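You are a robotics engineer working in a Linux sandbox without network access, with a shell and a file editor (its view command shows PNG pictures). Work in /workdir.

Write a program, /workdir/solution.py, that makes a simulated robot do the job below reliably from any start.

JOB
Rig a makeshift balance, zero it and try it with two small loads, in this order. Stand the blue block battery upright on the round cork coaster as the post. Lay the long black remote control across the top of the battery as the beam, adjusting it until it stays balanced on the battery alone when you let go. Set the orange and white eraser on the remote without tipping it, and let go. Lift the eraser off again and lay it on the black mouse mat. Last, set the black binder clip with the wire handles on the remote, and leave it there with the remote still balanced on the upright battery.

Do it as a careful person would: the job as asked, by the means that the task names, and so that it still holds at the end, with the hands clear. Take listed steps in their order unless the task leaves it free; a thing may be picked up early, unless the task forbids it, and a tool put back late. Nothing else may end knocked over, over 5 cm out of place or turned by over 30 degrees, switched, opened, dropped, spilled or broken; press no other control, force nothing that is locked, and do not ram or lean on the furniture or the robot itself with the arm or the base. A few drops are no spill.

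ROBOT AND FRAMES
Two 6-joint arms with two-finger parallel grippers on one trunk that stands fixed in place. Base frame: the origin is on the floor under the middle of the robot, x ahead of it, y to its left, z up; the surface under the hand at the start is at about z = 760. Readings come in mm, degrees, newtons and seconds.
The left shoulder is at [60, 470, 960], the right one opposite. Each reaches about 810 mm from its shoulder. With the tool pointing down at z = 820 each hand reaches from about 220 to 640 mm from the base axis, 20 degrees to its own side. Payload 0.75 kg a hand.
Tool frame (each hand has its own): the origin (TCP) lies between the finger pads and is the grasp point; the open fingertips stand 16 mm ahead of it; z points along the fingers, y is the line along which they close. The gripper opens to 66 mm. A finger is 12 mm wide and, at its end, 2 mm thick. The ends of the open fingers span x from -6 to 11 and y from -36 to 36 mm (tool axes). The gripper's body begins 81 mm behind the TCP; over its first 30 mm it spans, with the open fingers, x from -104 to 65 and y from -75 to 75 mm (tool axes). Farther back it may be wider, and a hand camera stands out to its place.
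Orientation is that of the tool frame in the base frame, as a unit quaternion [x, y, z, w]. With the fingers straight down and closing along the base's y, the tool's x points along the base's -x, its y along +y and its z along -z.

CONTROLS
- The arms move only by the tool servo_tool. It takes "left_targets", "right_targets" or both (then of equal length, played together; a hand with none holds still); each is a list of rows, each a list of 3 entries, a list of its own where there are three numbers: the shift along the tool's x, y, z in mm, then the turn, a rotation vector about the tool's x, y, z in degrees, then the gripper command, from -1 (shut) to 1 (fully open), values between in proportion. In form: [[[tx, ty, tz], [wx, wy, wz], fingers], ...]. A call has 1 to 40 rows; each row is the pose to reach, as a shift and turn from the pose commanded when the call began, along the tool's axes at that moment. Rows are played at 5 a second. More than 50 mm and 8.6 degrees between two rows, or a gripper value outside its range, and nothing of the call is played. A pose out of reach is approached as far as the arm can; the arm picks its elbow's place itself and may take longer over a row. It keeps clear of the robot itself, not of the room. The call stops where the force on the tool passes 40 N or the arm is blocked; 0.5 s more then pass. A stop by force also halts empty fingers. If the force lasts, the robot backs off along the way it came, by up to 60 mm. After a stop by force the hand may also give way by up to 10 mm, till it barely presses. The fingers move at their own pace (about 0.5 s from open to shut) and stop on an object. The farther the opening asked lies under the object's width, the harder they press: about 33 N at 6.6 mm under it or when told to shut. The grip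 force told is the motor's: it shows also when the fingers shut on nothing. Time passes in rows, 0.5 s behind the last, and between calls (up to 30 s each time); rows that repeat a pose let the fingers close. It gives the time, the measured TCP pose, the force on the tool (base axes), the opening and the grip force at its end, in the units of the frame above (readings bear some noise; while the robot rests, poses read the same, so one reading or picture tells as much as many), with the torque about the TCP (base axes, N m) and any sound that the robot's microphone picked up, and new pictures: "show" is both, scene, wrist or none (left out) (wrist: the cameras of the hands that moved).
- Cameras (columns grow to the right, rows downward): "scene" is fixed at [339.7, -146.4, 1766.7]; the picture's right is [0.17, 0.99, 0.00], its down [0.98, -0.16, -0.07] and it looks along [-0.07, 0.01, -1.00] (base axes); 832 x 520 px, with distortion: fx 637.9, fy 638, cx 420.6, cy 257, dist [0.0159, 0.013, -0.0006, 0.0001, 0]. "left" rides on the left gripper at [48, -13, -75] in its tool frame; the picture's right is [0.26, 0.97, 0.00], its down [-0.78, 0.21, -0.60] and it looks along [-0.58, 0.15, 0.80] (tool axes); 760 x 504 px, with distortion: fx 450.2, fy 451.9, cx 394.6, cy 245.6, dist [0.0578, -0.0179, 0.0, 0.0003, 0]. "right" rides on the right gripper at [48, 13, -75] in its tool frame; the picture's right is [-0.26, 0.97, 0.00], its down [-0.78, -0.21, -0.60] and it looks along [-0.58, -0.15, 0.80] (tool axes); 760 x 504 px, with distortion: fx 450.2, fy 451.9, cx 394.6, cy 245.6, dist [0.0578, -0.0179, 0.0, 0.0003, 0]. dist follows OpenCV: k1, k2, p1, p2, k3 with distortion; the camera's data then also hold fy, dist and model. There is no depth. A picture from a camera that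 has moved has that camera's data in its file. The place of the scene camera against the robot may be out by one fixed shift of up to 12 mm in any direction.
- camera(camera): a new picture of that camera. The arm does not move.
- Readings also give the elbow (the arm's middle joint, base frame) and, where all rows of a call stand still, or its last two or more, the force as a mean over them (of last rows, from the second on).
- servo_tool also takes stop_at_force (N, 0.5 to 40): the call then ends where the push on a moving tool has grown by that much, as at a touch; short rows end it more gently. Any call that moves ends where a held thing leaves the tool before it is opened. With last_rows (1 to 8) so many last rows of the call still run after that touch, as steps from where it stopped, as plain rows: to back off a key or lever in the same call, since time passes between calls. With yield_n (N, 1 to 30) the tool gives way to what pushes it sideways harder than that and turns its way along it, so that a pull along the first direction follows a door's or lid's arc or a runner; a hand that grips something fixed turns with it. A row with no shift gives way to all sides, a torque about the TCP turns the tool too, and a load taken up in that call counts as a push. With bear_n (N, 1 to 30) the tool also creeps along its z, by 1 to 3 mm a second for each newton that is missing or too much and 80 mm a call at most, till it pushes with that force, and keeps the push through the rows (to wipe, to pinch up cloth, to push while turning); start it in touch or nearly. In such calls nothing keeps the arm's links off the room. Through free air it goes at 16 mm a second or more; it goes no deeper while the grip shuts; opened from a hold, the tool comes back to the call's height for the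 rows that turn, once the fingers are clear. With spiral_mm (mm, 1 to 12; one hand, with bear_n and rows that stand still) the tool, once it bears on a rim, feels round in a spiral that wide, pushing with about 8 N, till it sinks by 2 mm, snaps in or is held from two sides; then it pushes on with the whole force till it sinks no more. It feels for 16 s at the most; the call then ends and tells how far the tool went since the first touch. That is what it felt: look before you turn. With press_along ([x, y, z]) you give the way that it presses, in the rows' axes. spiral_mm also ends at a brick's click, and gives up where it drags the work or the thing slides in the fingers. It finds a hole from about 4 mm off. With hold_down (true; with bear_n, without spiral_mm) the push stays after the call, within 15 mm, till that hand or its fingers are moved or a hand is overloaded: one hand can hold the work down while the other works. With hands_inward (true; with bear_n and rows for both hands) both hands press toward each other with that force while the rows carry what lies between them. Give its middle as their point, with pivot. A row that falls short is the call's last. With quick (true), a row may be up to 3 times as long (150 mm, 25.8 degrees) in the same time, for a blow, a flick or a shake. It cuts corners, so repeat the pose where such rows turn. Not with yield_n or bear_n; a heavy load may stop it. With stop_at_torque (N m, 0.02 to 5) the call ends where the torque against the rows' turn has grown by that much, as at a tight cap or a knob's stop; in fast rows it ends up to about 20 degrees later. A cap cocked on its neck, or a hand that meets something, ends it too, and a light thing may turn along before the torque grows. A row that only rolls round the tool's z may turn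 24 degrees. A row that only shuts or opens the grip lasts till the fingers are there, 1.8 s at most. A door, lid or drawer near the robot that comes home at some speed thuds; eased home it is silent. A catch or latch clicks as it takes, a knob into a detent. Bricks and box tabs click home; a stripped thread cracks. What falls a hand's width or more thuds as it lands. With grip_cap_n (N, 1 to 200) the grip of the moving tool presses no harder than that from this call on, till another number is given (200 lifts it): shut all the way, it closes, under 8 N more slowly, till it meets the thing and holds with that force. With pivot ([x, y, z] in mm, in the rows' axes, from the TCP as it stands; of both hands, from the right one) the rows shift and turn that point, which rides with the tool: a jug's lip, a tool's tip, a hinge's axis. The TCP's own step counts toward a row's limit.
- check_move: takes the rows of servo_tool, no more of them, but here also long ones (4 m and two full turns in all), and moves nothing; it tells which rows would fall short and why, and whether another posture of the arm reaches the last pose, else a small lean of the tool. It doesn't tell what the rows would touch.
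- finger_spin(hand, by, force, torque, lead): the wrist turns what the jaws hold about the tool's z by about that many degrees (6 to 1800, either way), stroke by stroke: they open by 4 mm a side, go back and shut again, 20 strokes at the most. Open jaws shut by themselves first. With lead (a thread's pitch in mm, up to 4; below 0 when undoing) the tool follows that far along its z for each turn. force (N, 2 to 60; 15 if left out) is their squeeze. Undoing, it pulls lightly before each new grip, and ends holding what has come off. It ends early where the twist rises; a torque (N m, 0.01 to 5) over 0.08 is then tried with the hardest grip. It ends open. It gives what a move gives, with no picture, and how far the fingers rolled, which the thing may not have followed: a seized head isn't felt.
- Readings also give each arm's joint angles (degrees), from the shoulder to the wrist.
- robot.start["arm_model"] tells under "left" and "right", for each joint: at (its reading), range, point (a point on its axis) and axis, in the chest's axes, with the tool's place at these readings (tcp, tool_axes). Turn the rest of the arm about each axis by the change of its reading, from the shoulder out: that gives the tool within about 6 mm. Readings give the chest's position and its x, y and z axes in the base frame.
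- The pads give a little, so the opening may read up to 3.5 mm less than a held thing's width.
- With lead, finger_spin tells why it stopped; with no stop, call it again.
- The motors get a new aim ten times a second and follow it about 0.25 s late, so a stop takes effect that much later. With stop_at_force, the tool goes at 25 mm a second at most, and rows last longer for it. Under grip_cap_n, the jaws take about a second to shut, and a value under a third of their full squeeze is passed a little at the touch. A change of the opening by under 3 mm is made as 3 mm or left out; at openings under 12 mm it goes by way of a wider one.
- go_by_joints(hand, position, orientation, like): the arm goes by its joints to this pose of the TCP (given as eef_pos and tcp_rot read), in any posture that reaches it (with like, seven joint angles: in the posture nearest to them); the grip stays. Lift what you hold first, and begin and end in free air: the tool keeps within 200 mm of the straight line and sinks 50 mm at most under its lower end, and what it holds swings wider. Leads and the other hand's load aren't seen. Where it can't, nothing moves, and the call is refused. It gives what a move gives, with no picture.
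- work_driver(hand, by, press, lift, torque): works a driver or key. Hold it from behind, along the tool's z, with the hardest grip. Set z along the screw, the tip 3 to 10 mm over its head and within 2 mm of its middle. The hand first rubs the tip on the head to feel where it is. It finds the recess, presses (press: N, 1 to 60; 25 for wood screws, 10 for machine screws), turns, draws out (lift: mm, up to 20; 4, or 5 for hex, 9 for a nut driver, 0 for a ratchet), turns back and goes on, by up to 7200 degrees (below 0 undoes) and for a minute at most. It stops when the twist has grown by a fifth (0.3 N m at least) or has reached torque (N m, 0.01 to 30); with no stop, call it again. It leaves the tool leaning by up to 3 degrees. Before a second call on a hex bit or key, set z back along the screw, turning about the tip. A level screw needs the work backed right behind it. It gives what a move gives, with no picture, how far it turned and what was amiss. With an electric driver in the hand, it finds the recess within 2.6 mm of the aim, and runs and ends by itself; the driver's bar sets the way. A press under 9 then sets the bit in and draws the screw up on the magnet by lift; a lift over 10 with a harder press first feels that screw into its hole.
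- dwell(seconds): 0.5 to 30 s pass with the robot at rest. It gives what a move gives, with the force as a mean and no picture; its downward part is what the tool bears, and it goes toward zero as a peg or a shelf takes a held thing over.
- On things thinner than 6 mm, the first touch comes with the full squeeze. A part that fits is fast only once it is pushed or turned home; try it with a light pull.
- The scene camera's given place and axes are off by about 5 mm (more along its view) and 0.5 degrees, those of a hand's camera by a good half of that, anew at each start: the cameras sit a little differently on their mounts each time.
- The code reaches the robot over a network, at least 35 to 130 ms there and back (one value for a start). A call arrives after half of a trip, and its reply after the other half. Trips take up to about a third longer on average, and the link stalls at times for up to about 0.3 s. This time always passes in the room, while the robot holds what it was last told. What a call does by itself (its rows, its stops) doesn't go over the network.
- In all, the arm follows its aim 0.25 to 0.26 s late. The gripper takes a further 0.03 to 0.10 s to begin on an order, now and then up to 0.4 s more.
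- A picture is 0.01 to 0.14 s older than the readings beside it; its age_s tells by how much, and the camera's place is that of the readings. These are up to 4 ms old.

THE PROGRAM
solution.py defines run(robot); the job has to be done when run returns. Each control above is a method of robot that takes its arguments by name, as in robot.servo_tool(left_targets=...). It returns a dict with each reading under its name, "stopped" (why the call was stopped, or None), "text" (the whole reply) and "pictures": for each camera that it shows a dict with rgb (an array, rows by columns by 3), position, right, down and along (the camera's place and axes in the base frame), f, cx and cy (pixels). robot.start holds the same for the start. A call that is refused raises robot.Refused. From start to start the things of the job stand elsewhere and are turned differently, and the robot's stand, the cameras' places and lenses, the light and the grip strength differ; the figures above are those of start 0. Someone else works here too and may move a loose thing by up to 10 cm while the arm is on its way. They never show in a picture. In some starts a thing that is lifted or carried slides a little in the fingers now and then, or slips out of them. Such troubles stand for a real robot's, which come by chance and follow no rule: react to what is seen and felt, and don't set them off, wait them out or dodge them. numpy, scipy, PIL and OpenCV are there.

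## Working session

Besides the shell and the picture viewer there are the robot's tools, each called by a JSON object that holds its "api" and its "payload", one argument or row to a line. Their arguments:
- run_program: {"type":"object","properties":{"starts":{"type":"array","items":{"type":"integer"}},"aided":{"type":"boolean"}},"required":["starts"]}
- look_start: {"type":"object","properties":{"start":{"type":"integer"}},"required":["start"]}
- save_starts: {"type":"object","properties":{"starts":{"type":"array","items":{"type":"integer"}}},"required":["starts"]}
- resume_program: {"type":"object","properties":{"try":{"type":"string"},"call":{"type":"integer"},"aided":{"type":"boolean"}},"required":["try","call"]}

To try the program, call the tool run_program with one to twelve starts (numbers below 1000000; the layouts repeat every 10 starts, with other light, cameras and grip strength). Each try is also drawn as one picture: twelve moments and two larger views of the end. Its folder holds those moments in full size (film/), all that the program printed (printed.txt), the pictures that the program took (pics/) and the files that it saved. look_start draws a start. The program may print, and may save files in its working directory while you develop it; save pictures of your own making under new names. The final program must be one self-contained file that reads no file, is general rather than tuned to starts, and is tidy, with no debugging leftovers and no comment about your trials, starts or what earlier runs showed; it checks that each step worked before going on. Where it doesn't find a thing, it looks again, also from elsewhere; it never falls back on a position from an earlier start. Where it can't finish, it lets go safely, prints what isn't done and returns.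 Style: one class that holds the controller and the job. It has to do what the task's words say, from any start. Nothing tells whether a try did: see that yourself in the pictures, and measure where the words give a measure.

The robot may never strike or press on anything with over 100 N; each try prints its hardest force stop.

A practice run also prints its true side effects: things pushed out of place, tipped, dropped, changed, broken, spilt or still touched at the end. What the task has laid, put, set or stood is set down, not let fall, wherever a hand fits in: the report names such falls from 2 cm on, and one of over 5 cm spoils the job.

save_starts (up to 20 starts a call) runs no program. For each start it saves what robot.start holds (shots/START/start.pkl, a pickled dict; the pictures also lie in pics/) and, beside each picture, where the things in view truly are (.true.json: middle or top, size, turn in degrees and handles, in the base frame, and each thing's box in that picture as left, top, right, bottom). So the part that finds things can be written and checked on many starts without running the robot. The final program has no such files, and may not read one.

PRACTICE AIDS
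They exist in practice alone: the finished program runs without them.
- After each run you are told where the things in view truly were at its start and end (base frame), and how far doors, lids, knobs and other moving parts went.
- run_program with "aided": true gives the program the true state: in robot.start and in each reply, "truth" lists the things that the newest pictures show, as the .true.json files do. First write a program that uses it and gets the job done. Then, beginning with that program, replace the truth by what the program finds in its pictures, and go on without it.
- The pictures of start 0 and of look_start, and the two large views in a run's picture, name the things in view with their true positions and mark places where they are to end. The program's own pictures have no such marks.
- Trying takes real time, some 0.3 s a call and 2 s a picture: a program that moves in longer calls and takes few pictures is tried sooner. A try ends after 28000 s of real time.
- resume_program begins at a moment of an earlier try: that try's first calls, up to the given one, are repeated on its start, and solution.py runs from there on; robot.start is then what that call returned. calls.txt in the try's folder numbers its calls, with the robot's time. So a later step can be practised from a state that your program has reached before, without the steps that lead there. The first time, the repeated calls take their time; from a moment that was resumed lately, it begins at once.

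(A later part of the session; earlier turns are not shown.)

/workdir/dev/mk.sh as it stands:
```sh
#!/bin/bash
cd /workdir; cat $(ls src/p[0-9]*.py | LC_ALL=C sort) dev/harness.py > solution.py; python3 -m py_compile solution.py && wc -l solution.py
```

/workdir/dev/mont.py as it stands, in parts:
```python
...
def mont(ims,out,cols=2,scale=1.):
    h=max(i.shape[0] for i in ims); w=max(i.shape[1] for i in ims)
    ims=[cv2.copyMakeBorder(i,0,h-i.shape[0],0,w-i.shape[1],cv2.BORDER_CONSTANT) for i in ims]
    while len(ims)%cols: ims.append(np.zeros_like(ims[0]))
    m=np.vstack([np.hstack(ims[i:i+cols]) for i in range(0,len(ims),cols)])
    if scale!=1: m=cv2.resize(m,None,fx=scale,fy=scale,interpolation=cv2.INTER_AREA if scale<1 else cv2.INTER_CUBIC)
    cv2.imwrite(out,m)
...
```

View /workdir/runs/034_start201/film.png

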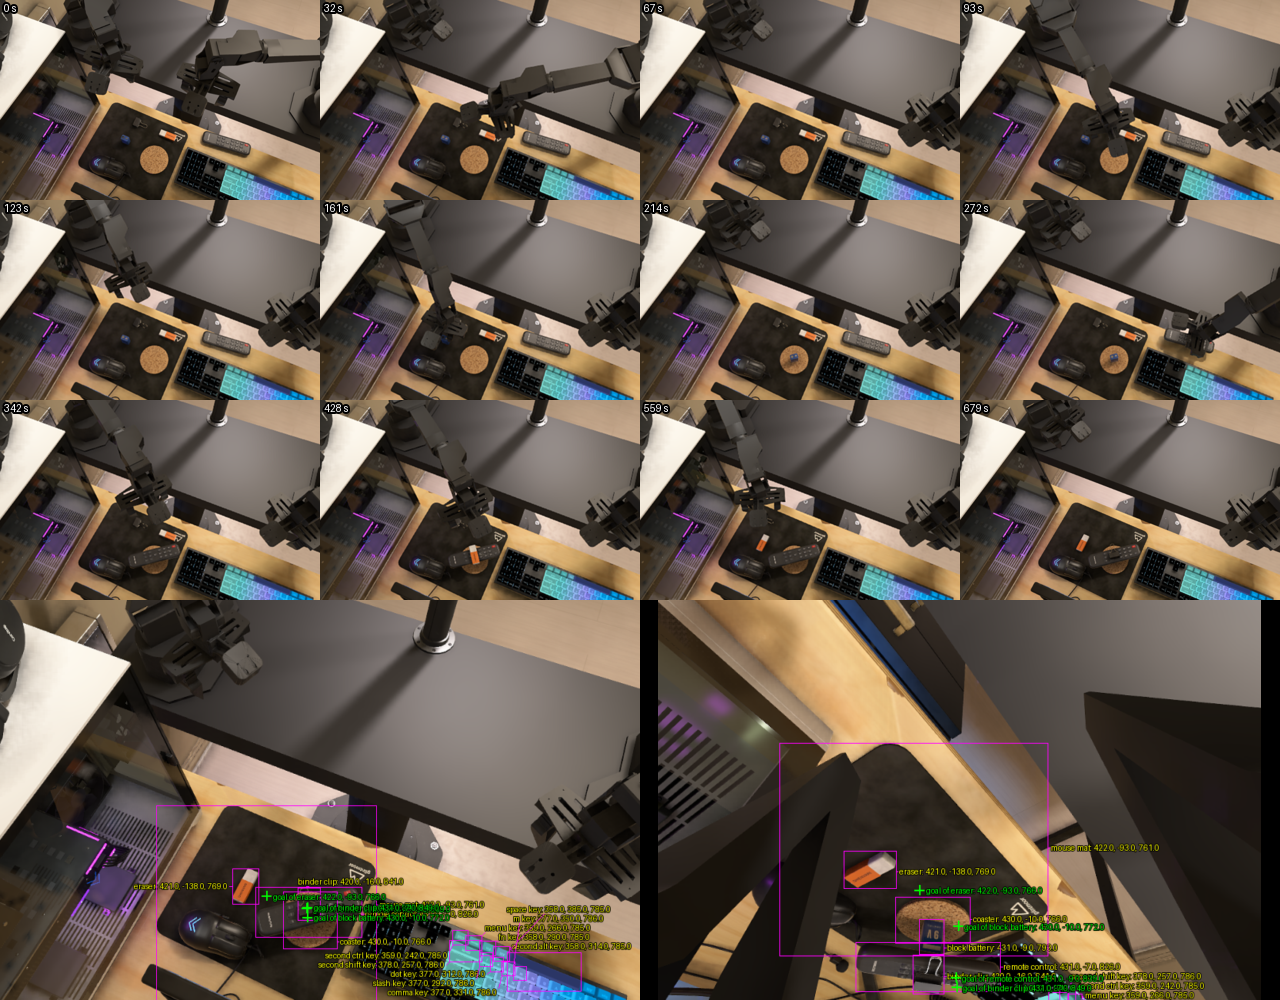

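```bash
cd /workdir; cat > dev/proof.py <<'E'
import sys,glob,json,cv2,numpy as np,os
sys.path.insert(0,'/workdir/dev'); from mont import mont
OFF={0:(0,0),3:(0,0),1:(0,50),4:(0,50),6:(0,50),2:(50,0),9:(50,0),5:(50,50),7:(50,50),8:(50,50)}
A=[];B=[]
for d in sorted(glob.glob('/workdir/runs/%s_*'%sys.argv[1])):
    n=int(d.split('start')[1]); P=np.array([430+OFF[n%10][0],-60+OFF[n%10][1],846.])
    best=None; fs=sorted(glob.glob(d+'/pics/*_right.png'),key=lambda f:int(os.path.basename(f).split('_')[0]))
    def cut(f):
        c=json.load(open(f[:-3]+'json')); v=P-np.array(c['position']); z=v@c['along']
        u=np.array([v@c['right'],v@c['down']])/z*c['f']+[c['cx'],c['cy']]; return cv2.imread(f),u,z
    def tile(f,im,u):
        t=cv2.getRectSubPix(im,(340,260),tuple(map(float,u))); t=(255*(t/255)**.7).astype(np.uint8)
        cv2.putText(t,'%d %s'%(n,os.path.basename(f)[:-10]),(4,18),0,.6,(0,255,255),2); return t
    for f in fs[1:]:
        im,u,z=cut(f)
        if not(150<z<260 and 0<u[0]<760 and 0<u[1]<504): continue
        p=cv2.getRectSubPix(im,(70,70),tuple(map(float,u))).astype(float); o=((p[...,2]>1.7*p[...,1])&(p[...,2]>3*p[...,0])&(p[...,2]>110)).mean()
        if o>.1: best=(f,im,u)
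    A.append(tile(*best) if best else np.zeros((260,340,3),np.uint8)); im,u,z=cut(fs[-1]); B.append(tile(fs[-1],im,u))
mont(A,'/workdir/pics/proofA.png',4); mont(B,'/workdir/pics/proofB.png',4)
E
python dev/proof.py 034
```

```text
(no output)
```

View /workdir/pics/proofA.png

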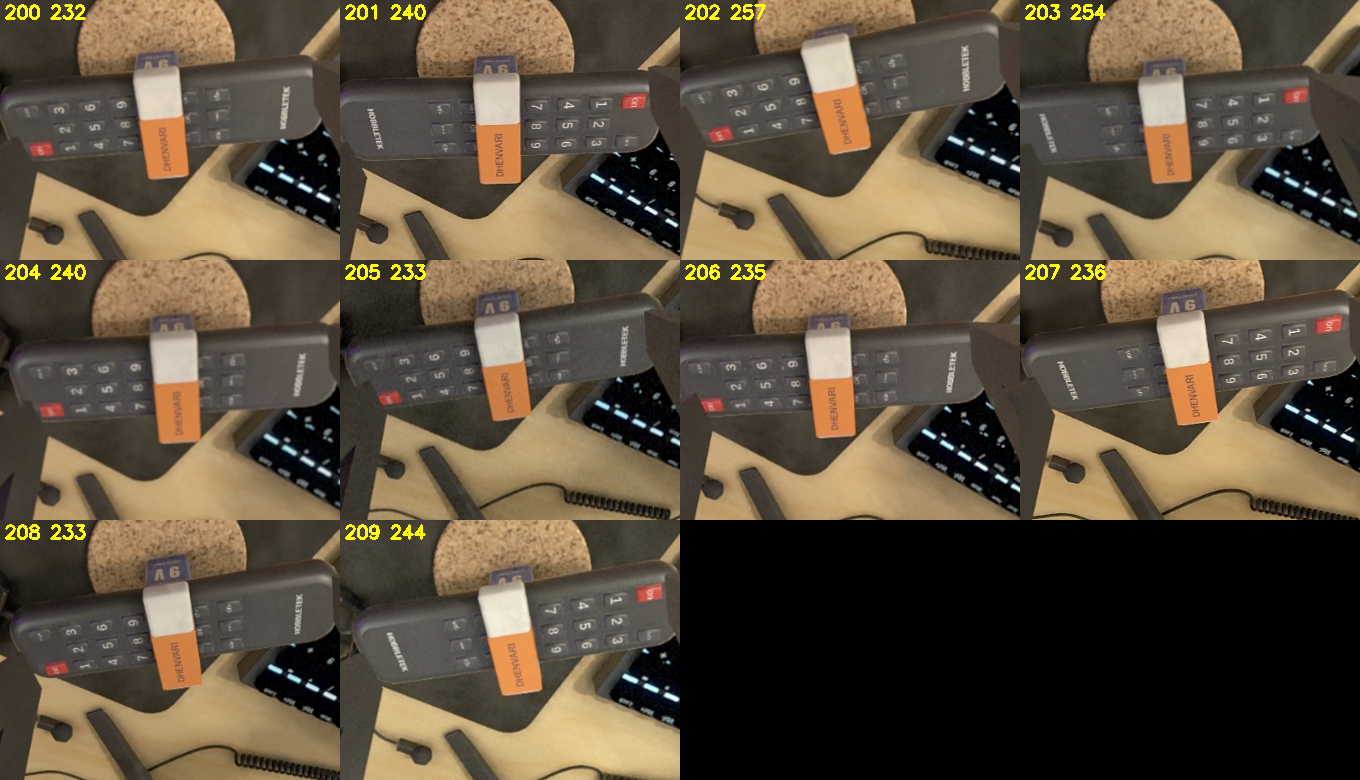

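View /workdir/pics/proofB.png

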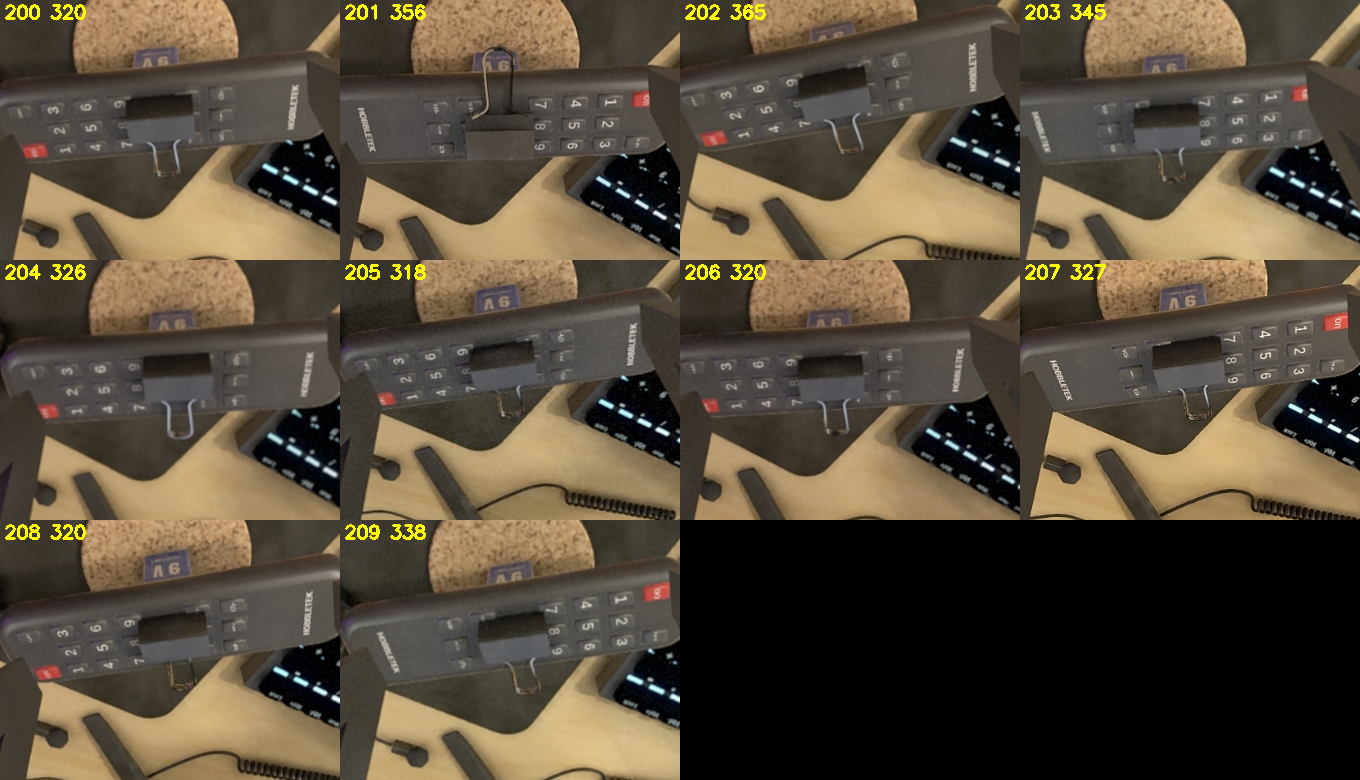

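```bash
cd /workdir; grep -vE "s (servo_tool|camera)$" runs/034_start20[123]/calls.txt | head; python - <<'E'
import glob,os,json,cv2,sys,numpy as np
sys.path.insert(0,'dev'); from mont import mont
for n in (200,201,202,203):
    fs=sorted([f for f in glob.glob('runs/034_start%d/pics/*.png'%n) if not os.path.basename(f).startswith('000')],key=lambda f:int(os.path.basename(f).split('_')[0]))
    print(n,' '.join('%d:%s%.0f'%(k,os.path.basename(f).split('_')[1][0],json.load(open(f[:-3]+'json'))['position'][2]) for k,f in enumerate(fs) if k>15))
E
```

```text
200 16:r972 17:r984 18:r960 19:r908 20:r866 21:r882 22:r888 23:r872 24:r965 25:l886 26:l1012 27:l857 28:l827 29:l838 30:l896 31:r928 32:l886 33:r928 34:r1063 35:r970 36:r871 37:r844 38:r856 39:r934 40:r915 41:r1066 42:r1044 43:r1044 44:r944 45:r915 46:r929 47:r862 48:r844 49:r1064 50:r974 51:r959 52:r875 53:r846 54:r864 55:r936 56:r920 57:r1069 58:r976 59:r1032
201 16:r968 17:r981 18:r958 19:r908 20:r865 21:r882 22:r886 23:r871 24:r965 25:l918 26:l1010 27:l875 28:l843 29:l854 30:l913 31:r922 32:l899 33:r923 34:r1064 35:r970 36:r870 37:r843 38:r856 39:r935 40:r914 41:r1063 42:r1043 43:r1041 44:r944 45:r915 46:r930 47:r866 48:r844 49:r1061 50:r972 51:r955 52:r871 53:r1059 54:r962 55:r958 56:r956 57:r871 58:r840 59:r856 60:r922 61:r906 62:r1065 63:r970 64:r1026
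202 16:r980 17:r992 18:r967 19:r914 20:r869 21:r884 22:r892 23:r877 24:r972 25:l868 26:l1014 27:l847 28:l815 29:l829 30:l888 31:r932 32:l880 33:r932 34:r1072 35:r975 36:r878 37:r848 38:r1074 39:r972 40:r878 41:r848 42:r866 43:r941 44:r921 45:r1074 46:r1056 47:r1050 48:r948 49:r922 50:r939 51:r866 52:r850 53:r1071 54:r982 55:r965 56:r875 57:r846 58:r864 59:r939 60:r924 61:r1076 62:r982 63:r1038
203 16:r969 17:r981 18:r958 19:r908 20:r864 21:r880 22:r983 23:r957 24:r906 25:r864 26:r880 27:r887 28:r870 29:r962 30:l895 31:l1011 32:l861 33:l830 34:l842 35:l901 36:r924 37:l888 38:r924 39:r1063 40:r968 41:r871 42:r842 43:r854 44:r933 45:r912 46:r1064 47:r1042 48:r1042 49:r940 50:r912 51:r930 52:r862 53:r842 54:r1060 55:r971 56:r956 57:r874 58:r845 59:r862 60:r935 61:r920 62:r1065 63:r972 64:r1027
```

```bash
cd /workdir; python - <<'E'
import glob,os,json,cv2,sys,numpy as np
sys.path.insert(0,'dev'); from mont import mont
T=[]
for n,ks in ((201,(51,52,55,56)),(202,(35,37,39,41)),(203,(18,21,23,25))):
    fs=sorted([f for f in glob.glob('runs/034_start%d/pics/*.png'%n) if not os.path.basename(f).startswith('000')],key=lambda f:int(os.path.basename(f).split('_')[0]))
    for k in ks:
        im=(255*(cv2.imread(fs[k])/255)**.7).astype(np.uint8); cv2.putText(im,'%d #%d'%(n,k),(8,36),0,1.2,(0,255,255),3); T.append(im)
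mont(T,'pics/setbacks.png',4,.45)
E
python - <<'E'
import re
for n,k in ((202,37),(203,21)):
    L=[l.split() for l in open('/workdir/runs/034_start%d/calls.txt'%n)]
    cams=[i for i,l in enumerate(L) if l[-1]=='camera']; print(n,[' '.join(l) for l in L[cams[k]:cams[k]+6]])
E
```

```text
202 ['164 368.2 s camera', '165 371.3 s servo_tool', '166 374.5 s servo_tool', '167 376.1 s servo_tool', '168 378.2 s servo_tool', '169 381.6 s servo_tool']
203 ['70 167.6 s camera', '71 169.8 s servo_tool', '72 171.4 s servo_tool', '73 173.4 s servo_tool', '74 176.8 s servo_tool', '75 178.4 s servo_tool']
```

View /workdir/pics/setbacks.png

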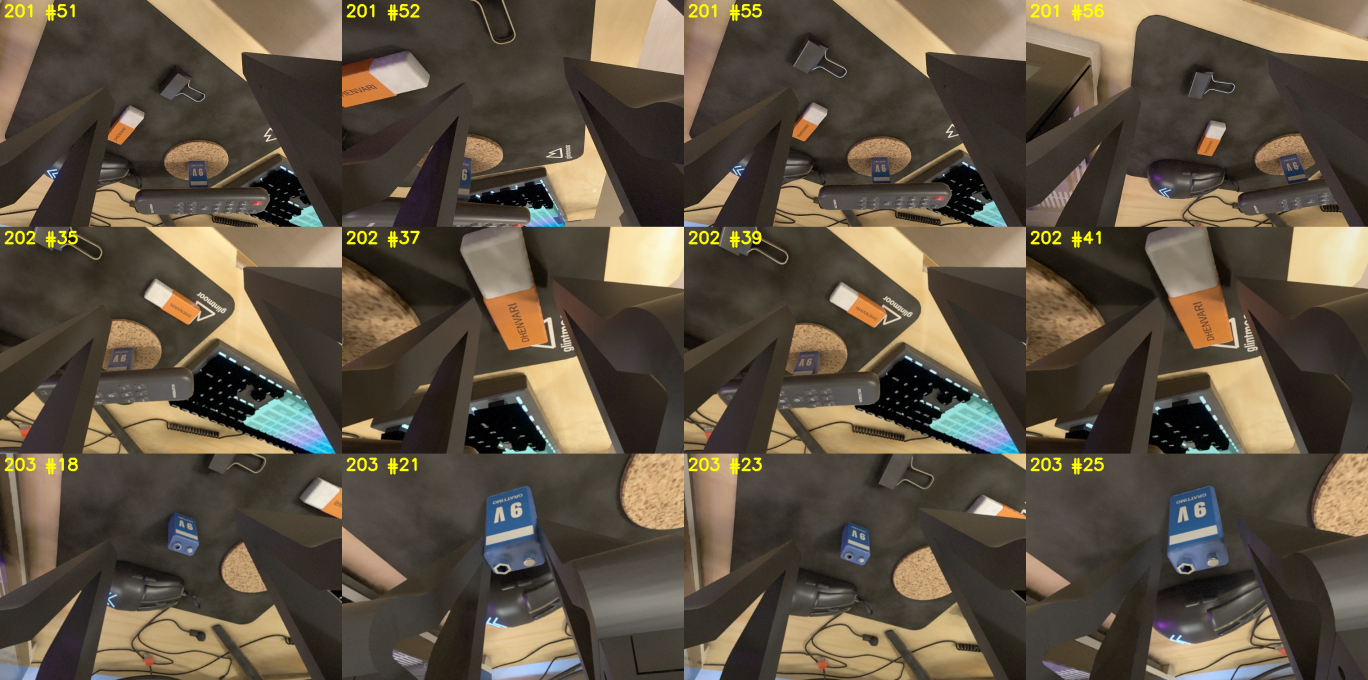

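```bash
cd /workdir; dev/mk.sh
```

```text
1464 solution.py
```

{"api": "run_program", "payload": {
  "starts": [210,211,212,213,214,215,216,217,218,219,220,221],
  "aided": true
}}

```text
start 210: the program ran to its end; ended at 597 s after 282 calls; force stops 0; side effects: none; picture: runs/035_start210/film.png
truly, at the start (base frame, mm): block battery middle [410.0, -180.0, 787.0], turned -90.0 degrees; coaster middle [430.0, -60.0, 766.0], turned -90.0 degrees; remote control middle [290.0, 168.0, 769.0], turned 175.0 degrees; eraser middle [330.0, -50.0, 769.0], turned -90.0 degrees; mouse mat middle [422.0, -143.0, 761.0], turned -91.0 degrees; binder clip middle [330.0, -160.0, 771.0], turned 0.0 degrees; number pad enter key middle [370.0, 47.0, 786.0], slid to -0.0 (shut 0.0, open 4.0); number pad dot key middle [360.0, 66.0, 785.0], slid to -0.0 (shut 0.0, open 4.0); number pad three key middle [379.0, 66.0, 786.0], slid to -0.0 (shut 0.0, open 4.0); number pad plus key middle [408.0, 48.0, 788.0], slid to -0.0 (shut 0.0, open 4.0); number pad six key middle [398.0, 67.0, 787.0], slid to -0.0 (shut 0.0, open 4.0); number pad two key middle [379.0, 85.0, 786.0], slid to -0.0 (shut 0.0, open 4.0); number pad zero key middle [360.0, 95.0, 785.0], slid to -0.0 (shut 0.0, open 4.0); number pad nine key middle [417.0, 67.0, 788.0], slid to -0.0 (shut 0.0, open 4.0); number pad five key middle [398.0, 86.0, 787.0], slid to -0.0 (shut 0.0, open 4.0); number pad minus key middle [436.0, 48.0, 790.0], slid to -0.0 (shut 0.0, open 4.0)
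truly, at the end (base frame, mm): block battery middle [431.0, -59.0, 793.0], turned -54.0 degrees; coaster middle [430.0, -60.0, 766.0], turned -90.0 degrees; remote control middle [431.0, -58.0, 826.0], turned -143.0 degrees; eraser middle [423.0, -187.0, 769.0], turned 180.0 degrees; mouse mat middle [422.0, -142.0, 761.0], turned -91.0 degrees; binder clip middle [442.0, -49.0, 841.0], turned -53.0 degrees; space key middle [357.0, 335.0, 785.0], slid to -0.0 (shut 0.0, open 4.0); second alt key middle [358.0, 264.0, 785.0], slid to -0.0 (shut 0.0, open 4.0); n key middle [377.0, 319.0, 786.0], slid to -0.0 (shut 0.0, open 4.0); m key middle [377.0, 300.0, 786.0], slid to -0.0 (shut 0.0, open 4.0); b key middle [376.0, 338.0, 786.0], slid to -0.0 (shut 0.0, open 4.0); comma key middle [377.0, 281.0, 786.0], slid to -0.0 (shut 0.0, open 4.0); fn key middle [358.0, 240.0, 785.0], slid to -0.0 (shut 0.0, open 4.0); v key middle [376.0, 357.0, 786.0], slid to -0.0 (shut 0.0, open 4.0); dot key middle [377.0, 262.0, 786.0], slid to -0.0 (shut 0.0, open 4.0); j key middle [396.0, 309.0, 787.0], slid to -0.0 (shut 0.0, open 4.0)
truly, parts that move: number pad enter key slides from 0 (shut) to 4 (open) mm: -0 at the start, -0 to -0 on the way, -0 at the end; number pad dot key slides from 0 (shut) to 4 (open) mm: -0 at the start, -0 to -0 on the way, -0 at the end; number pad three key slides from 0 (shut) to 4 (open) mm: -0 at the start, -0 to -0 on the way, -0 at the end; number pad plus key slides from 0 (shut) to 4 (open) mm: -0 at the start, -0 to -0 on the way, -0 at the end; number pad six key slides from 0 (shut) to 4 (open) mm: -0 at the start, -0 to -0 on the way, -0 at the end; number pad two key slides from 0 (shut) to 4 (open) mm: -0 at the start, -0 to -0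 on the way, -0 at the end; number pad zero key slides from 0 (shut) to 4 (open) mm: -0 at the start, -0 to -0 on the way, -0 at the end; number pad nine key slides from 0 (shut) to 4 (open) mm: -0 at the start, -0 to -0 on the way, -0 at the end
key 269.9
The job is done.
calls 283 pictures 61 real 691 s events 2

start 211: the program ran to its end; ended at 623 s after 292 calls; force stops 0; side effects: none; picture: runs/035_start211/film.png
truly, at the start (base frame, mm): block battery middle [410.0, -130.0, 787.0], turned -90.0 degrees; coaster middle [430.0, -10.0, 766.0], turned -90.0 degrees; remote control middle [274.0, 205.0, 769.0], turned 5.0 degrees; eraser middle [330.0, 0.0, 769.0], turned -90.0 degrees; mouse mat middle [421.0, -93.0, 761.0], turned -91.0 degrees; binder clip middle [330.0, -110.0, 771.0], turned 0.0 degrees; number pad dot key middle [360.0, 116.0, 785.0], slid to -0.0 (shut 0.0, open 4.0); number pad enter key middle [370.0, 97.0, 786.0], slid to -0.0 (shut 0.0, open 4.0); number pad three key middle [379.0, 116.0, 786.0], slid to -0.0 (shut 0.0, open 4.0); number pad zero key middle [360.0, 145.0, 785.0], slid to -0.0 (shut 0.0, open 4.0); number pad two key middle [379.0, 135.0, 786.0], slid to -0.0 (shut 0.0, open 4.0); number pad six key middle [398.0, 116.0, 787.0], slid to -0.0 (shut 0.0, open 4.0); number pad five key middle [398.0, 135.0, 787.0], slid to -0.0 (shut 0.0, open 4.0); number pad one key middle [379.0, 154.0, 786.0], slid to -0.0 (shut 0.0, open 4.0); number pad plus key middle [408.0, 97.0, 788.0], slid to -0.0 (shut 0.0, open 4.0); number pad nine key middle [417.0, 117.0, 788.0], slid to -0.0 (shut 0.0, open 4.0)
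truly, at the end (base frame, mm): block battery middle [431.0, -10.0, 793.0], turned -53.0 degrees; coaster middle [430.0, -10.0, 766.0], turned -90.0 degrees; remote control middle [430.0, -9.0, 826.0], turned 37.0 degrees; eraser middle [422.0, -138.0, 769.0], turned 180.0 degrees; mouse mat middle [422.0, -93.0, 761.0], turned -91.0 degrees; binder clip middle [439.0, -3.0, 841.0], turned -53.0 degrees; second alt key middle [358.0, 314.0, 785.0], slid to -0.0 (shut 0.0, open 4.0); fn key middle [358.0, 290.0, 785.0], slid to -0.0 (shut 0.0, open 4.0); menu key middle [359.0, 266.0, 785.0], slid to -0.0 (shut 0.0, open 4.0); dot key middle [377.0, 312.0, 786.0], slid to -0.0 (shut 0.0, open 4.0); slash key middle [377.0, 292.0, 786.0], slid to -0.0 (shut 0.0, open 4.0); comma key middle [377.0, 331.0, 786.0], slid to -0.0 (shut 0.0, open 4.0); second ctrl key middle [359.0, 242.0, 785.0], slid to -0.0 (shut 0.0, open 4.0); m key middle [377.0, 350.0, 786.0], slid to -0.0 (shut 0.0, open 4.0); second shift key middle [378.0, 257.0, 786.0], slid to -0.0 (shut 0.0, open 4.0); space key middle [358.0, 385.0, 785.0], slid to -0.0 (shut 0.0, open 4.0)
truly, parts that move: number pad dot key slides from 0 (shut) to 4 (open) mm: -0 at the start, -0 to -0 on the way, -0 at the end; number pad enter key slides from 0 (shut) to 4 (open) mm: -0 at the start, -0 to -0 on the way, -0 at the end; number pad three key slides from 0 (shut) to 4 (open) mm: -0 at the start, -0 to -0 on the way, -0 at the end; number pad zero key slides from 0 (shut) to 4 (open) mm: -0 at the start, -0 to -0 on the way, -0 at the end; number pad two key slides from 0 (shut) to 4 (open) mm: -0 at the start, -0 to -0 on the way, -0 at the end; number pad six key slides from 0 (shut) to 4 (open) mm: -0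 at the start, -0 to -0 on the way, -0 at the end; number pad five key slides from 0 (shut) to 4 (open) mm: -0 at the start, -0 to -0 on the way, -0 at the end; number pad one key slides from 0 (shut) to 4 (open) mm: -0 at the start, -0 to -0 on the way, -0 at the end
key 262.2
The job is done.
calls 293 pictures 61 real 688 s events 1

start 212: the program ran to its end; ended at 615 s after 296 calls; force stops 0; side effects: none; picture: runs/035_start212/film.png
truly, at the start (base frame, mm): block battery middle [460.0, -180.0, 787.0], turned -90.0 degrees; coaster middle [480.0, -60.0, 766.0], turned -90.0 degrees; remote control middle [323.0, 170.0, 769.0], turned -175.0 degrees; eraser middle [380.0, -50.0, 769.0], turned -90.0 degrees; mouse mat middle [471.0, -143.0, 761.0], turned -91.0 degrees; binder clip middle [380.0, -160.0, 771.0], turned 0.0 degrees; computer glass door middle [599.0, -331.0, 996.0], turned to 0.0 degrees (shut 0.0, open 48.0); number pad dot key middle [410.0, 66.0, 785.0], slid to -0.0 (shut 0.0, open 4.0); number pad zero key middle [410.0, 95.0, 785.0], slid to -0.0 (shut 0.0, open 4.0); number pad enter key middle [420.0, 47.0, 786.0], slid to -0.0 (shut 0.0, open 4.0); right key middle [409.0, 128.0, 785.0], slid to -0.0 (shut 0.0, open 4.0); number pad three key middle [429.0, 66.0, 786.0], slid to -0.0 (shut 0.0, open 4.0); number pad two key middle [429.0, 85.0, 786.0], slid to -0.0 (shut 0.0, open 4.0); number pad one key middle [429.0, 104.0, 786.0], slid to -0.0 (shut 0.0, open 4.0); down key middle [409.0, 147.0, 785.0], slid to -0.0 (shut 0.0, open 4.0); back thumb button middle [539.0, -207.0, 784.0], slid to -0.0 (shut 0.0, open 1.0)
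truly, at the end (base frame, mm): block battery middle [481.0, -60.0, 793.0], turned -53.0 degrees; coaster middle [480.0, -60.0, 766.0], turned -90.0 degrees; remote control middle [479.0, -58.0, 826.0], turned -142.0 degrees; eraser middle [471.0, -190.0, 769.0], turned 180.0 degrees; mouse mat middle [472.0, -142.0, 761.0], turned -91.0 degrees; binder clip middle [490.0, -50.0, 841.0], turned -52.0 degrees; space key middle [408.0, 335.0, 785.0], slid to -0.0 (shut 0.0, open 4.0); second alt key middle [408.0, 264.0, 785.0], slid to -0.0 (shut 0.0, open 4.0); fn key middle [408.0, 240.0, 785.0], slid to -0.0 (shut 0.0, open 4.0); comma key middle [427.0, 281.0, 786.0], slid to -0.0 (shut 0.0, open 4.0); dot key middle [427.0, 261.0, 786.0], slid to -0.0 (shut 0.0, open 4.0); menu key middle [409.0, 216.0, 785.0], slid to -0.0 (shut 0.0, open 4.0); slash key middle [427.0, 242.0, 786.0], slid to -0.0 (shut 0.0, open 4.0); l key middle [446.0, 271.0, 787.0], slid to -0.0 (shut 0.0, open 4.0); second ctrl key middle [409.0, 192.0, 785.0], slid to -0.0 (shut 0.0, open 4.0); semicolon key middle [446.0, 252.0, 787.0], slid to -0.0 (shut 0.0, open 4.0)
truly, parts that move: computer glass door turns from 0 (shut) to 48 (open) degrees: 0 at the start, 0 to 0 on the way, 0 at the end; number pad dot key slides from 0 (shut) to 4 (open) mm: -0 at the start, -0 to -0 on the way, -0 at the end; number pad zero key slides from 0 (shut) to 4 (open) mm: -0 at the start, -0 to -0 on the way, -0 at the end; number pad enter key slides from 0 (shut) to 4 (open) mm: -0 at the start, -0 to -0 on the way, -0 at the end; right key slides from 0 (shut) to 4 (open) mm: -0 at the start, -0 to -0 on the way, -0 at the end; number pad three key slides from 0 (shut) to 4 (open) mm: -0 at the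 start, -0 to -0 on the way, -0 at the end; number pad two key slides from 0 (shut) to 4 (open) mm: -0 at the start, -0 to -0 on the way, -0 at the end; number pad one key slides from 0 (shut) to 4 (open) mm: -0 at the start, -0 to -0 on the way, -0 at the end
key 351.0
The job is done.
calls 297 pictures 61 real 714 s events 1

start 213: the program ran to its end; ended at 653 s after 300 calls; force stops 0; side effects: none; picture: runs/035_start213/film.png
truly, at the start (base frame, mm): block battery middle [410.0, -180.0, 787.0], turned -90.0 degrees; coaster middle [430.0, -60.0, 766.0], turned -90.0 degrees; remote control middle [283.0, 124.0, 769.0], turned 13.0 degrees; eraser middle [330.0, -50.0, 769.0], turned -90.0 degrees; mouse mat middle [421.0, -143.0, 761.0], turned -91.0 degrees; binder clip middle [330.0, -160.0, 771.0], turned 0.0 degrees; number pad enter key middle [370.0, 47.0, 786.0], slid to -0.0 (shut 0.0, open 4.0); number pad dot key middle [360.0, 66.0, 785.0], slid to -0.0 (shut 0.0, open 4.0); number pad three key middle [379.0, 66.0, 786.0], slid to -0.0 (shut 0.0, open 4.0); number pad plus key middle [408.0, 47.0, 788.0], slid to -0.0 (shut 0.0, open 4.0); number pad six key middle [398.0, 66.0, 787.0], slid to -0.0 (shut 0.0, open 4.0); number pad two key middle [379.0, 85.0, 786.0], slid to -0.0 (shut 0.0, open 4.0); number pad zero key middle [360.0, 95.0, 785.0], slid to -0.0 (shut 0.0, open 4.0); number pad nine key middle [417.0, 67.0, 788.0], slid to -0.0 (shut 0.0, open 4.0); number pad five key middle [398.0, 85.0, 787.0], slid to -0.0 (shut 0.0, open 4.0); number pad minus key middle [436.0, 48.0, 790.0], slid to -0.0 (shut 0.0, open 4.0)
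truly, at the end (base frame, mm): block battery middle [432.0, -59.0, 793.0], turned -57.0 degrees; coaster middle [430.0, -60.0, 766.0], turned -90.0 degrees; remote control middle [432.0, -58.0, 826.0], turned 33.0 degrees; eraser middle [423.0, -186.0, 769.0], turned 179.0 degrees; mouse mat middle [422.0, -142.0, 761.0], turned -91.0 degrees; binder clip middle [442.0, -51.0, 841.0], turned -57.0 degrees; space key middle [358.0, 335.0, 785.0], slid to -0.0 (shut 0.0, open 4.0); second alt key middle [358.0, 264.0, 785.0], slid to -0.0 (shut 0.0, open 4.0); n key middle [377.0, 319.0, 786.0], slid to -0.0 (shut 0.0, open 4.0); m key middle [377.0, 300.0, 786.0], slid to -0.0 (shut 0.0, open 4.0); b key middle [377.0, 338.0, 786.0], slid to -0.0 (shut 0.0, open 4.0); comma key middle [377.0, 281.0, 786.0], slid to -0.0 (shut 0.0, open 4.0); fn key middle [358.0, 240.0, 785.0], slid to -0.0 (shut 0.0, open 4.0); v key middle [376.0, 357.0, 786.0], slid to -0.0 (shut 0.0, open 4.0); dot key middle [377.0, 262.0, 786.0], slid to -0.0 (shut 0.0, open 4.0); j key middle [396.0, 309.0, 787.0], slid to -0.0 (shut 0.0, open 4.0)
truly, parts that move: number pad enter key slides from 0 (shut) to 4 (open) mm: -0 at the start, -0 to -0 on the way, -0 at the end; number pad dot key slides from 0 (shut) to 4 (open) mm: -0 at the start, -0 to -0 on the way, -0 at the end; number pad three key slides from 0 (shut) to 4 (open) mm: -0 at the start, -0 to -0 on the way, -0 at the end; number pad plus key slides from 0 (shut) to 4 (open) mm: -0 at the start, -0 to -0 on the way, -0 at the end; number pad six key slides from 0 (shut) to 4 (open) mm: -0 at the start, -0 to -0 on the way, -0 at the end; number pad two key slides from 0 (shut) to 4 (open) mm: -0 at the start, -0 to -0 on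 the way, -0 at the end; number pad zero key slides from 0 (shut) to 4 (open) mm: -0 at the start, -0 to -0 on the way, -0 at the end; number pad nine key slides from 0 (shut) to 4 (open) mm: -0 at the start, -0 to -0 on the way, -0 at the end
key 276.9
Setback: the binder clip is not where it was
The job is done.
calls 301 pictures 66 real 750 s events 6

start 214: the program ran to its end; ended at 625 s after 288 calls; force stops 0; side effects: none; picture: runs/035_start214/film.png
truly, at the start (base frame, mm): block battery middle [410.0, -130.0, 787.0], turned -90.0 degrees; coaster middle [430.0, -10.0, 766.0], turned -90.0 degrees; remote control middle [279.0, 190.0, 769.0], turned -172.0 degrees; eraser middle [330.0, 0.0, 769.0], turned -90.0 degrees; mouse mat middle [422.0, -93.0, 761.0], turned -91.0 degrees; binder clip middle [330.0, -110.0, 771.0], turned 0.0 degrees; number pad four key middle [398.0, 155.0, 787.0], slid to -0.0 (shut 0.0, open 4.0); number pad five key middle [398.0, 136.0, 787.0], slid to -0.0 (shut 0.0, open 4.0); number pad seven key middle [417.0, 155.0, 788.0], slid to -0.0 (shut 0.0, open 4.0); number pad one key middle [379.0, 154.0, 786.0], slid to -0.0 (shut 0.0, open 4.0); number pad eight key middle [417.0, 136.0, 788.0], slid to -0.0 (shut 0.0, open 4.0); number pad two key middle [379.0, 135.0, 786.0], slid to -0.0 (shut 0.0, open 4.0); pgdn key middle [417.0, 179.0, 788.0], slid to -0.0 (shut 0.0, open 4.0); number pad six key middle [398.0, 117.0, 787.0], slid to -0.0 (shut 0.0, open 4.0); num key middle [436.0, 155.0, 790.0], slid to -0.0 (shut 0.0, open 4.0); number pad zero key middle [360.0, 145.0, 785.0], slid to -0.0 (shut 0.0, open 4.0)
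truly, at the end (base frame, mm): block battery middle [431.0, -10.0, 793.0], turned -52.0 degrees; coaster middle [430.0, -10.0, 766.0], turned -90.0 degrees; remote control middle [429.0, -10.0, 826.0], turned -142.0 degrees; eraser middle [420.0, -138.0, 769.0], turned -180.0 degrees; mouse mat middle [422.0, -92.0, 761.0], turned -91.0 degrees; binder clip middle [439.0, 0.0, 841.0], turned -52.0 degrees; second alt key middle [358.0, 314.0, 785.0], slid to -0.0 (shut 0.0, open 4.0); fn key middle [358.0, 290.0, 785.0], slid to -0.0 (shut 0.0, open 4.0); menu key middle [359.0, 266.0, 785.0], slid to -0.0 (shut 0.0, open 4.0); slash key middle [377.0, 293.0, 786.0], slid to -0.0 (shut 0.0, open 4.0); second ctrl key middle [359.0, 242.0, 785.0], slid to -0.0 (shut 0.0, open 4.0); second shift key middle [378.0, 257.0, 786.0], slid to -0.0 (shut 0.0, open 4.0); semicolon key middle [396.0, 302.0, 787.0], slid to -0.0 (shut 0.0, open 4.0); quote key middle [397.0, 283.0, 787.0], slid to -0.0 (shut 0.0, open 4.0); left key middle [359.0, 216.0, 785.0], slid to -0.0 (shut 0.0, open 4.0); enter key middle [397.0, 252.0, 787.0], slid to -0.0 (shut 0.0, open 4.0)
truly, parts that move: number pad four key slides from 0 (shut) to 4 (open) mm: -0 at the start, -0 to -0 on the way, -0 at the end; number pad five key slides from 0 (shut) to 4 (open) mm: -0 at the start, -0 to -0 on the way, -0 at the end; number pad seven key slides from 0 (shut) to 4 (open) mm: -0 at the start, -0 to -0 on the way, -0 at the end; number pad one key slides from 0 (shut) to 4 (open) mm: -0 at the start, -0 to -0 on the way, -0 at the end; number pad eight key slides from 0 (shut) to 4 (open) mm: -0 at the start, -0 to -0 on the way, -0 at the end; number pad two key slides from 0 (shut) to 4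 (open) mm: -0 at the start, -0 to -0 on the way, -0 at the end; pgdn key slides from 0 (shut) to 4 (open) mm: -0 at the start, -0 to -0 on the way, -0 at the end; number pad six key slides from 0 (shut) to 4 (open) mm: -0 at the start, -0 to -0 on the way, -0 at the end
key 318.5
The job is done.
calls 289 pictures 61 real 721 s events 2

start 215: the program ran to its end; ended at 784 s after 299 calls; force stops 4, the hardest at 40 N; side effects: none; picture: runs/035_start215/film.png
truly, at the start (base frame, mm): block battery middle [460.0, -130.0, 787.0], turned -90.0 degrees; coaster middle [480.0, -10.0, 766.0], turned -90.0 degrees; remote control middle [336.0, 164.0, 769.0], turned -179.0 degrees; eraser middle [380.0, 0.0, 769.0], turned -90.0 degrees; mouse mat middle [471.0, -93.0, 761.0], turned -91.0 degrees; binder clip middle [380.0, -110.0, 771.0], turned 0.0 degrees; number pad dot key middle [410.0, 116.0, 785.0], slid to -0.0 (shut 0.0, open 4.0); number pad enter key middle [420.0, 97.0, 786.0], slid to -0.0 (shut 0.0, open 4.0); number pad zero key middle [410.0, 145.0, 785.0], slid to -0.0 (shut 0.0, open 4.0); number pad three key middle [429.0, 116.0, 786.0], slid to -0.0 (shut 0.0, open 4.0); number pad two key middle [429.0, 135.0, 786.0], slid to -0.0 (shut 0.0, open 4.0); number pad one key middle [429.0, 154.0, 786.0], slid to -0.0 (shut 0.0, open 4.0); number pad six key middle [448.0, 116.0, 787.0], slid to -0.0 (shut 0.0, open 4.0); right key middle [409.0, 178.0, 785.0], slid to -0.0 (shut 0.0, open 4.0); number pad five key middle [448.0, 135.0, 787.0], slid to -0.0 (shut 0.0, open 4.0); number pad plus key middle [458.0, 97.0, 788.0], slid to -0.0 (shut 0.0, open 4.0)
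truly, at the end (base frame, mm): block battery middle [480.0, -10.0, 793.0], turned -48.0 degrees; coaster middle [480.0, -10.0, 766.0], turned -90.0 degrees; remote control middle [357.0, 226.0, 769.0], turned -179.0 degrees; eraser middle [380.0, 0.0, 769.0], turned -90.0 degrees; mouse mat middle [471.0, -93.0, 761.0], turned -91.0 degrees; binder clip middle [380.0, -110.0, 771.0], turned 0.0 degrees; second alt key middle [408.0, 313.0, 785.0], slid to -0.0 (shut 0.0, open 4.0); fn key middle [409.0, 290.0, 785.0], slid to -0.0 (shut 0.0, open 4.0); menu key middle [409.0, 266.0, 785.0], slid to -0.0 (shut 0.0, open 4.0); second ctrl key middle [409.0, 242.0, 785.0], slid to -0.0 (shut 0.0, open 4.0); dot key middle [427.0, 311.0, 786.0], slid to -0.0 (shut 0.0, open 4.0); slash key middle [428.0, 292.0, 786.0], slid to -0.0 (shut 0.0, open 4.0); comma key middle [427.0, 330.0, 786.0], slid to -0.0 (shut 0.0, open 4.0); space key middle [408.0, 385.0, 785.0], slid to -0.0 (shut 0.0, open 4.0); m key middle [427.0, 349.0, 786.0], slid to -0.0 (shut 0.0, open 4.0); second shift key middle [428.0, 257.0, 786.0], slid to -0.0 (shut 0.0, open 4.0)
truly, parts that move: number pad dot key slides from 0 (shut) to 4 (open) mm: -0 at the start, -0 to -0 on the way, -0 at the end; number pad enter key slides from 0 (shut) to 4 (open) mm: -0 at the start, -0 to -0 on the way, -0 at the end; number pad zero key slides from 0 (shut) to 4 (open) mm: -0 at the start, -0 to -0 on the way, -0 at the end; number pad three key slides from 0 (shut) to 4 (open) mm: -0 at the start, -0 to -0 on the way, -0 at the end; number pad two key slides from 0 (shut) to 4 (open) mm: -0 at the start, -0 to -0 on the way, -0 at the end; number pad one key slides from 0 (shut) to 4 (open) mm: -0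 at the start, -0 to -0 on the way, -0 at the end; number pad six key slides from 0 (shut) to 4 (open) mm: -0 at the start, -0 to -0 on the way, -0 at the end; right key slides from 0 (shut) to 4 (open) mm: -0 at the start, -0 to -0 on the way, -0 at the end
key 295.6
Setback: the remote control is not where it was
Setback: stopped in row 6 (left hand): the force on the tool passed its limit at 40 N (the readings are from after the stop); the commanded pose is now the measured one
Setback: stopped in row 7 (left hand): the force on the tool passed its limit at 40 N (the readings are from after the stop); the commanded pose is now the measured one
Setback: stopped in row 4 (left hand): the force on the tool passed its limit at 40 N (the readings are from after the stop); the commanded pose is now the measured one
Setback: something holds the left hand up
Setback: stopped in row 6 (left hand): the force on the tool passed its limit at 40 N (the readings are from after the stop); the commanded pose is now the measured one
Setback: something holds the left hand up
Not done: balance the remote on the battery; set the eraser on the remote; lay the eraser on the mouse mat; set the binder clip on the remote.
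calls 300 pictures 54 real 822 s events 5

start 216: the program ran to its end; ended at 589 s after 290 calls; force stops 0; side effects: none; picture: runs/035_start216/film.png
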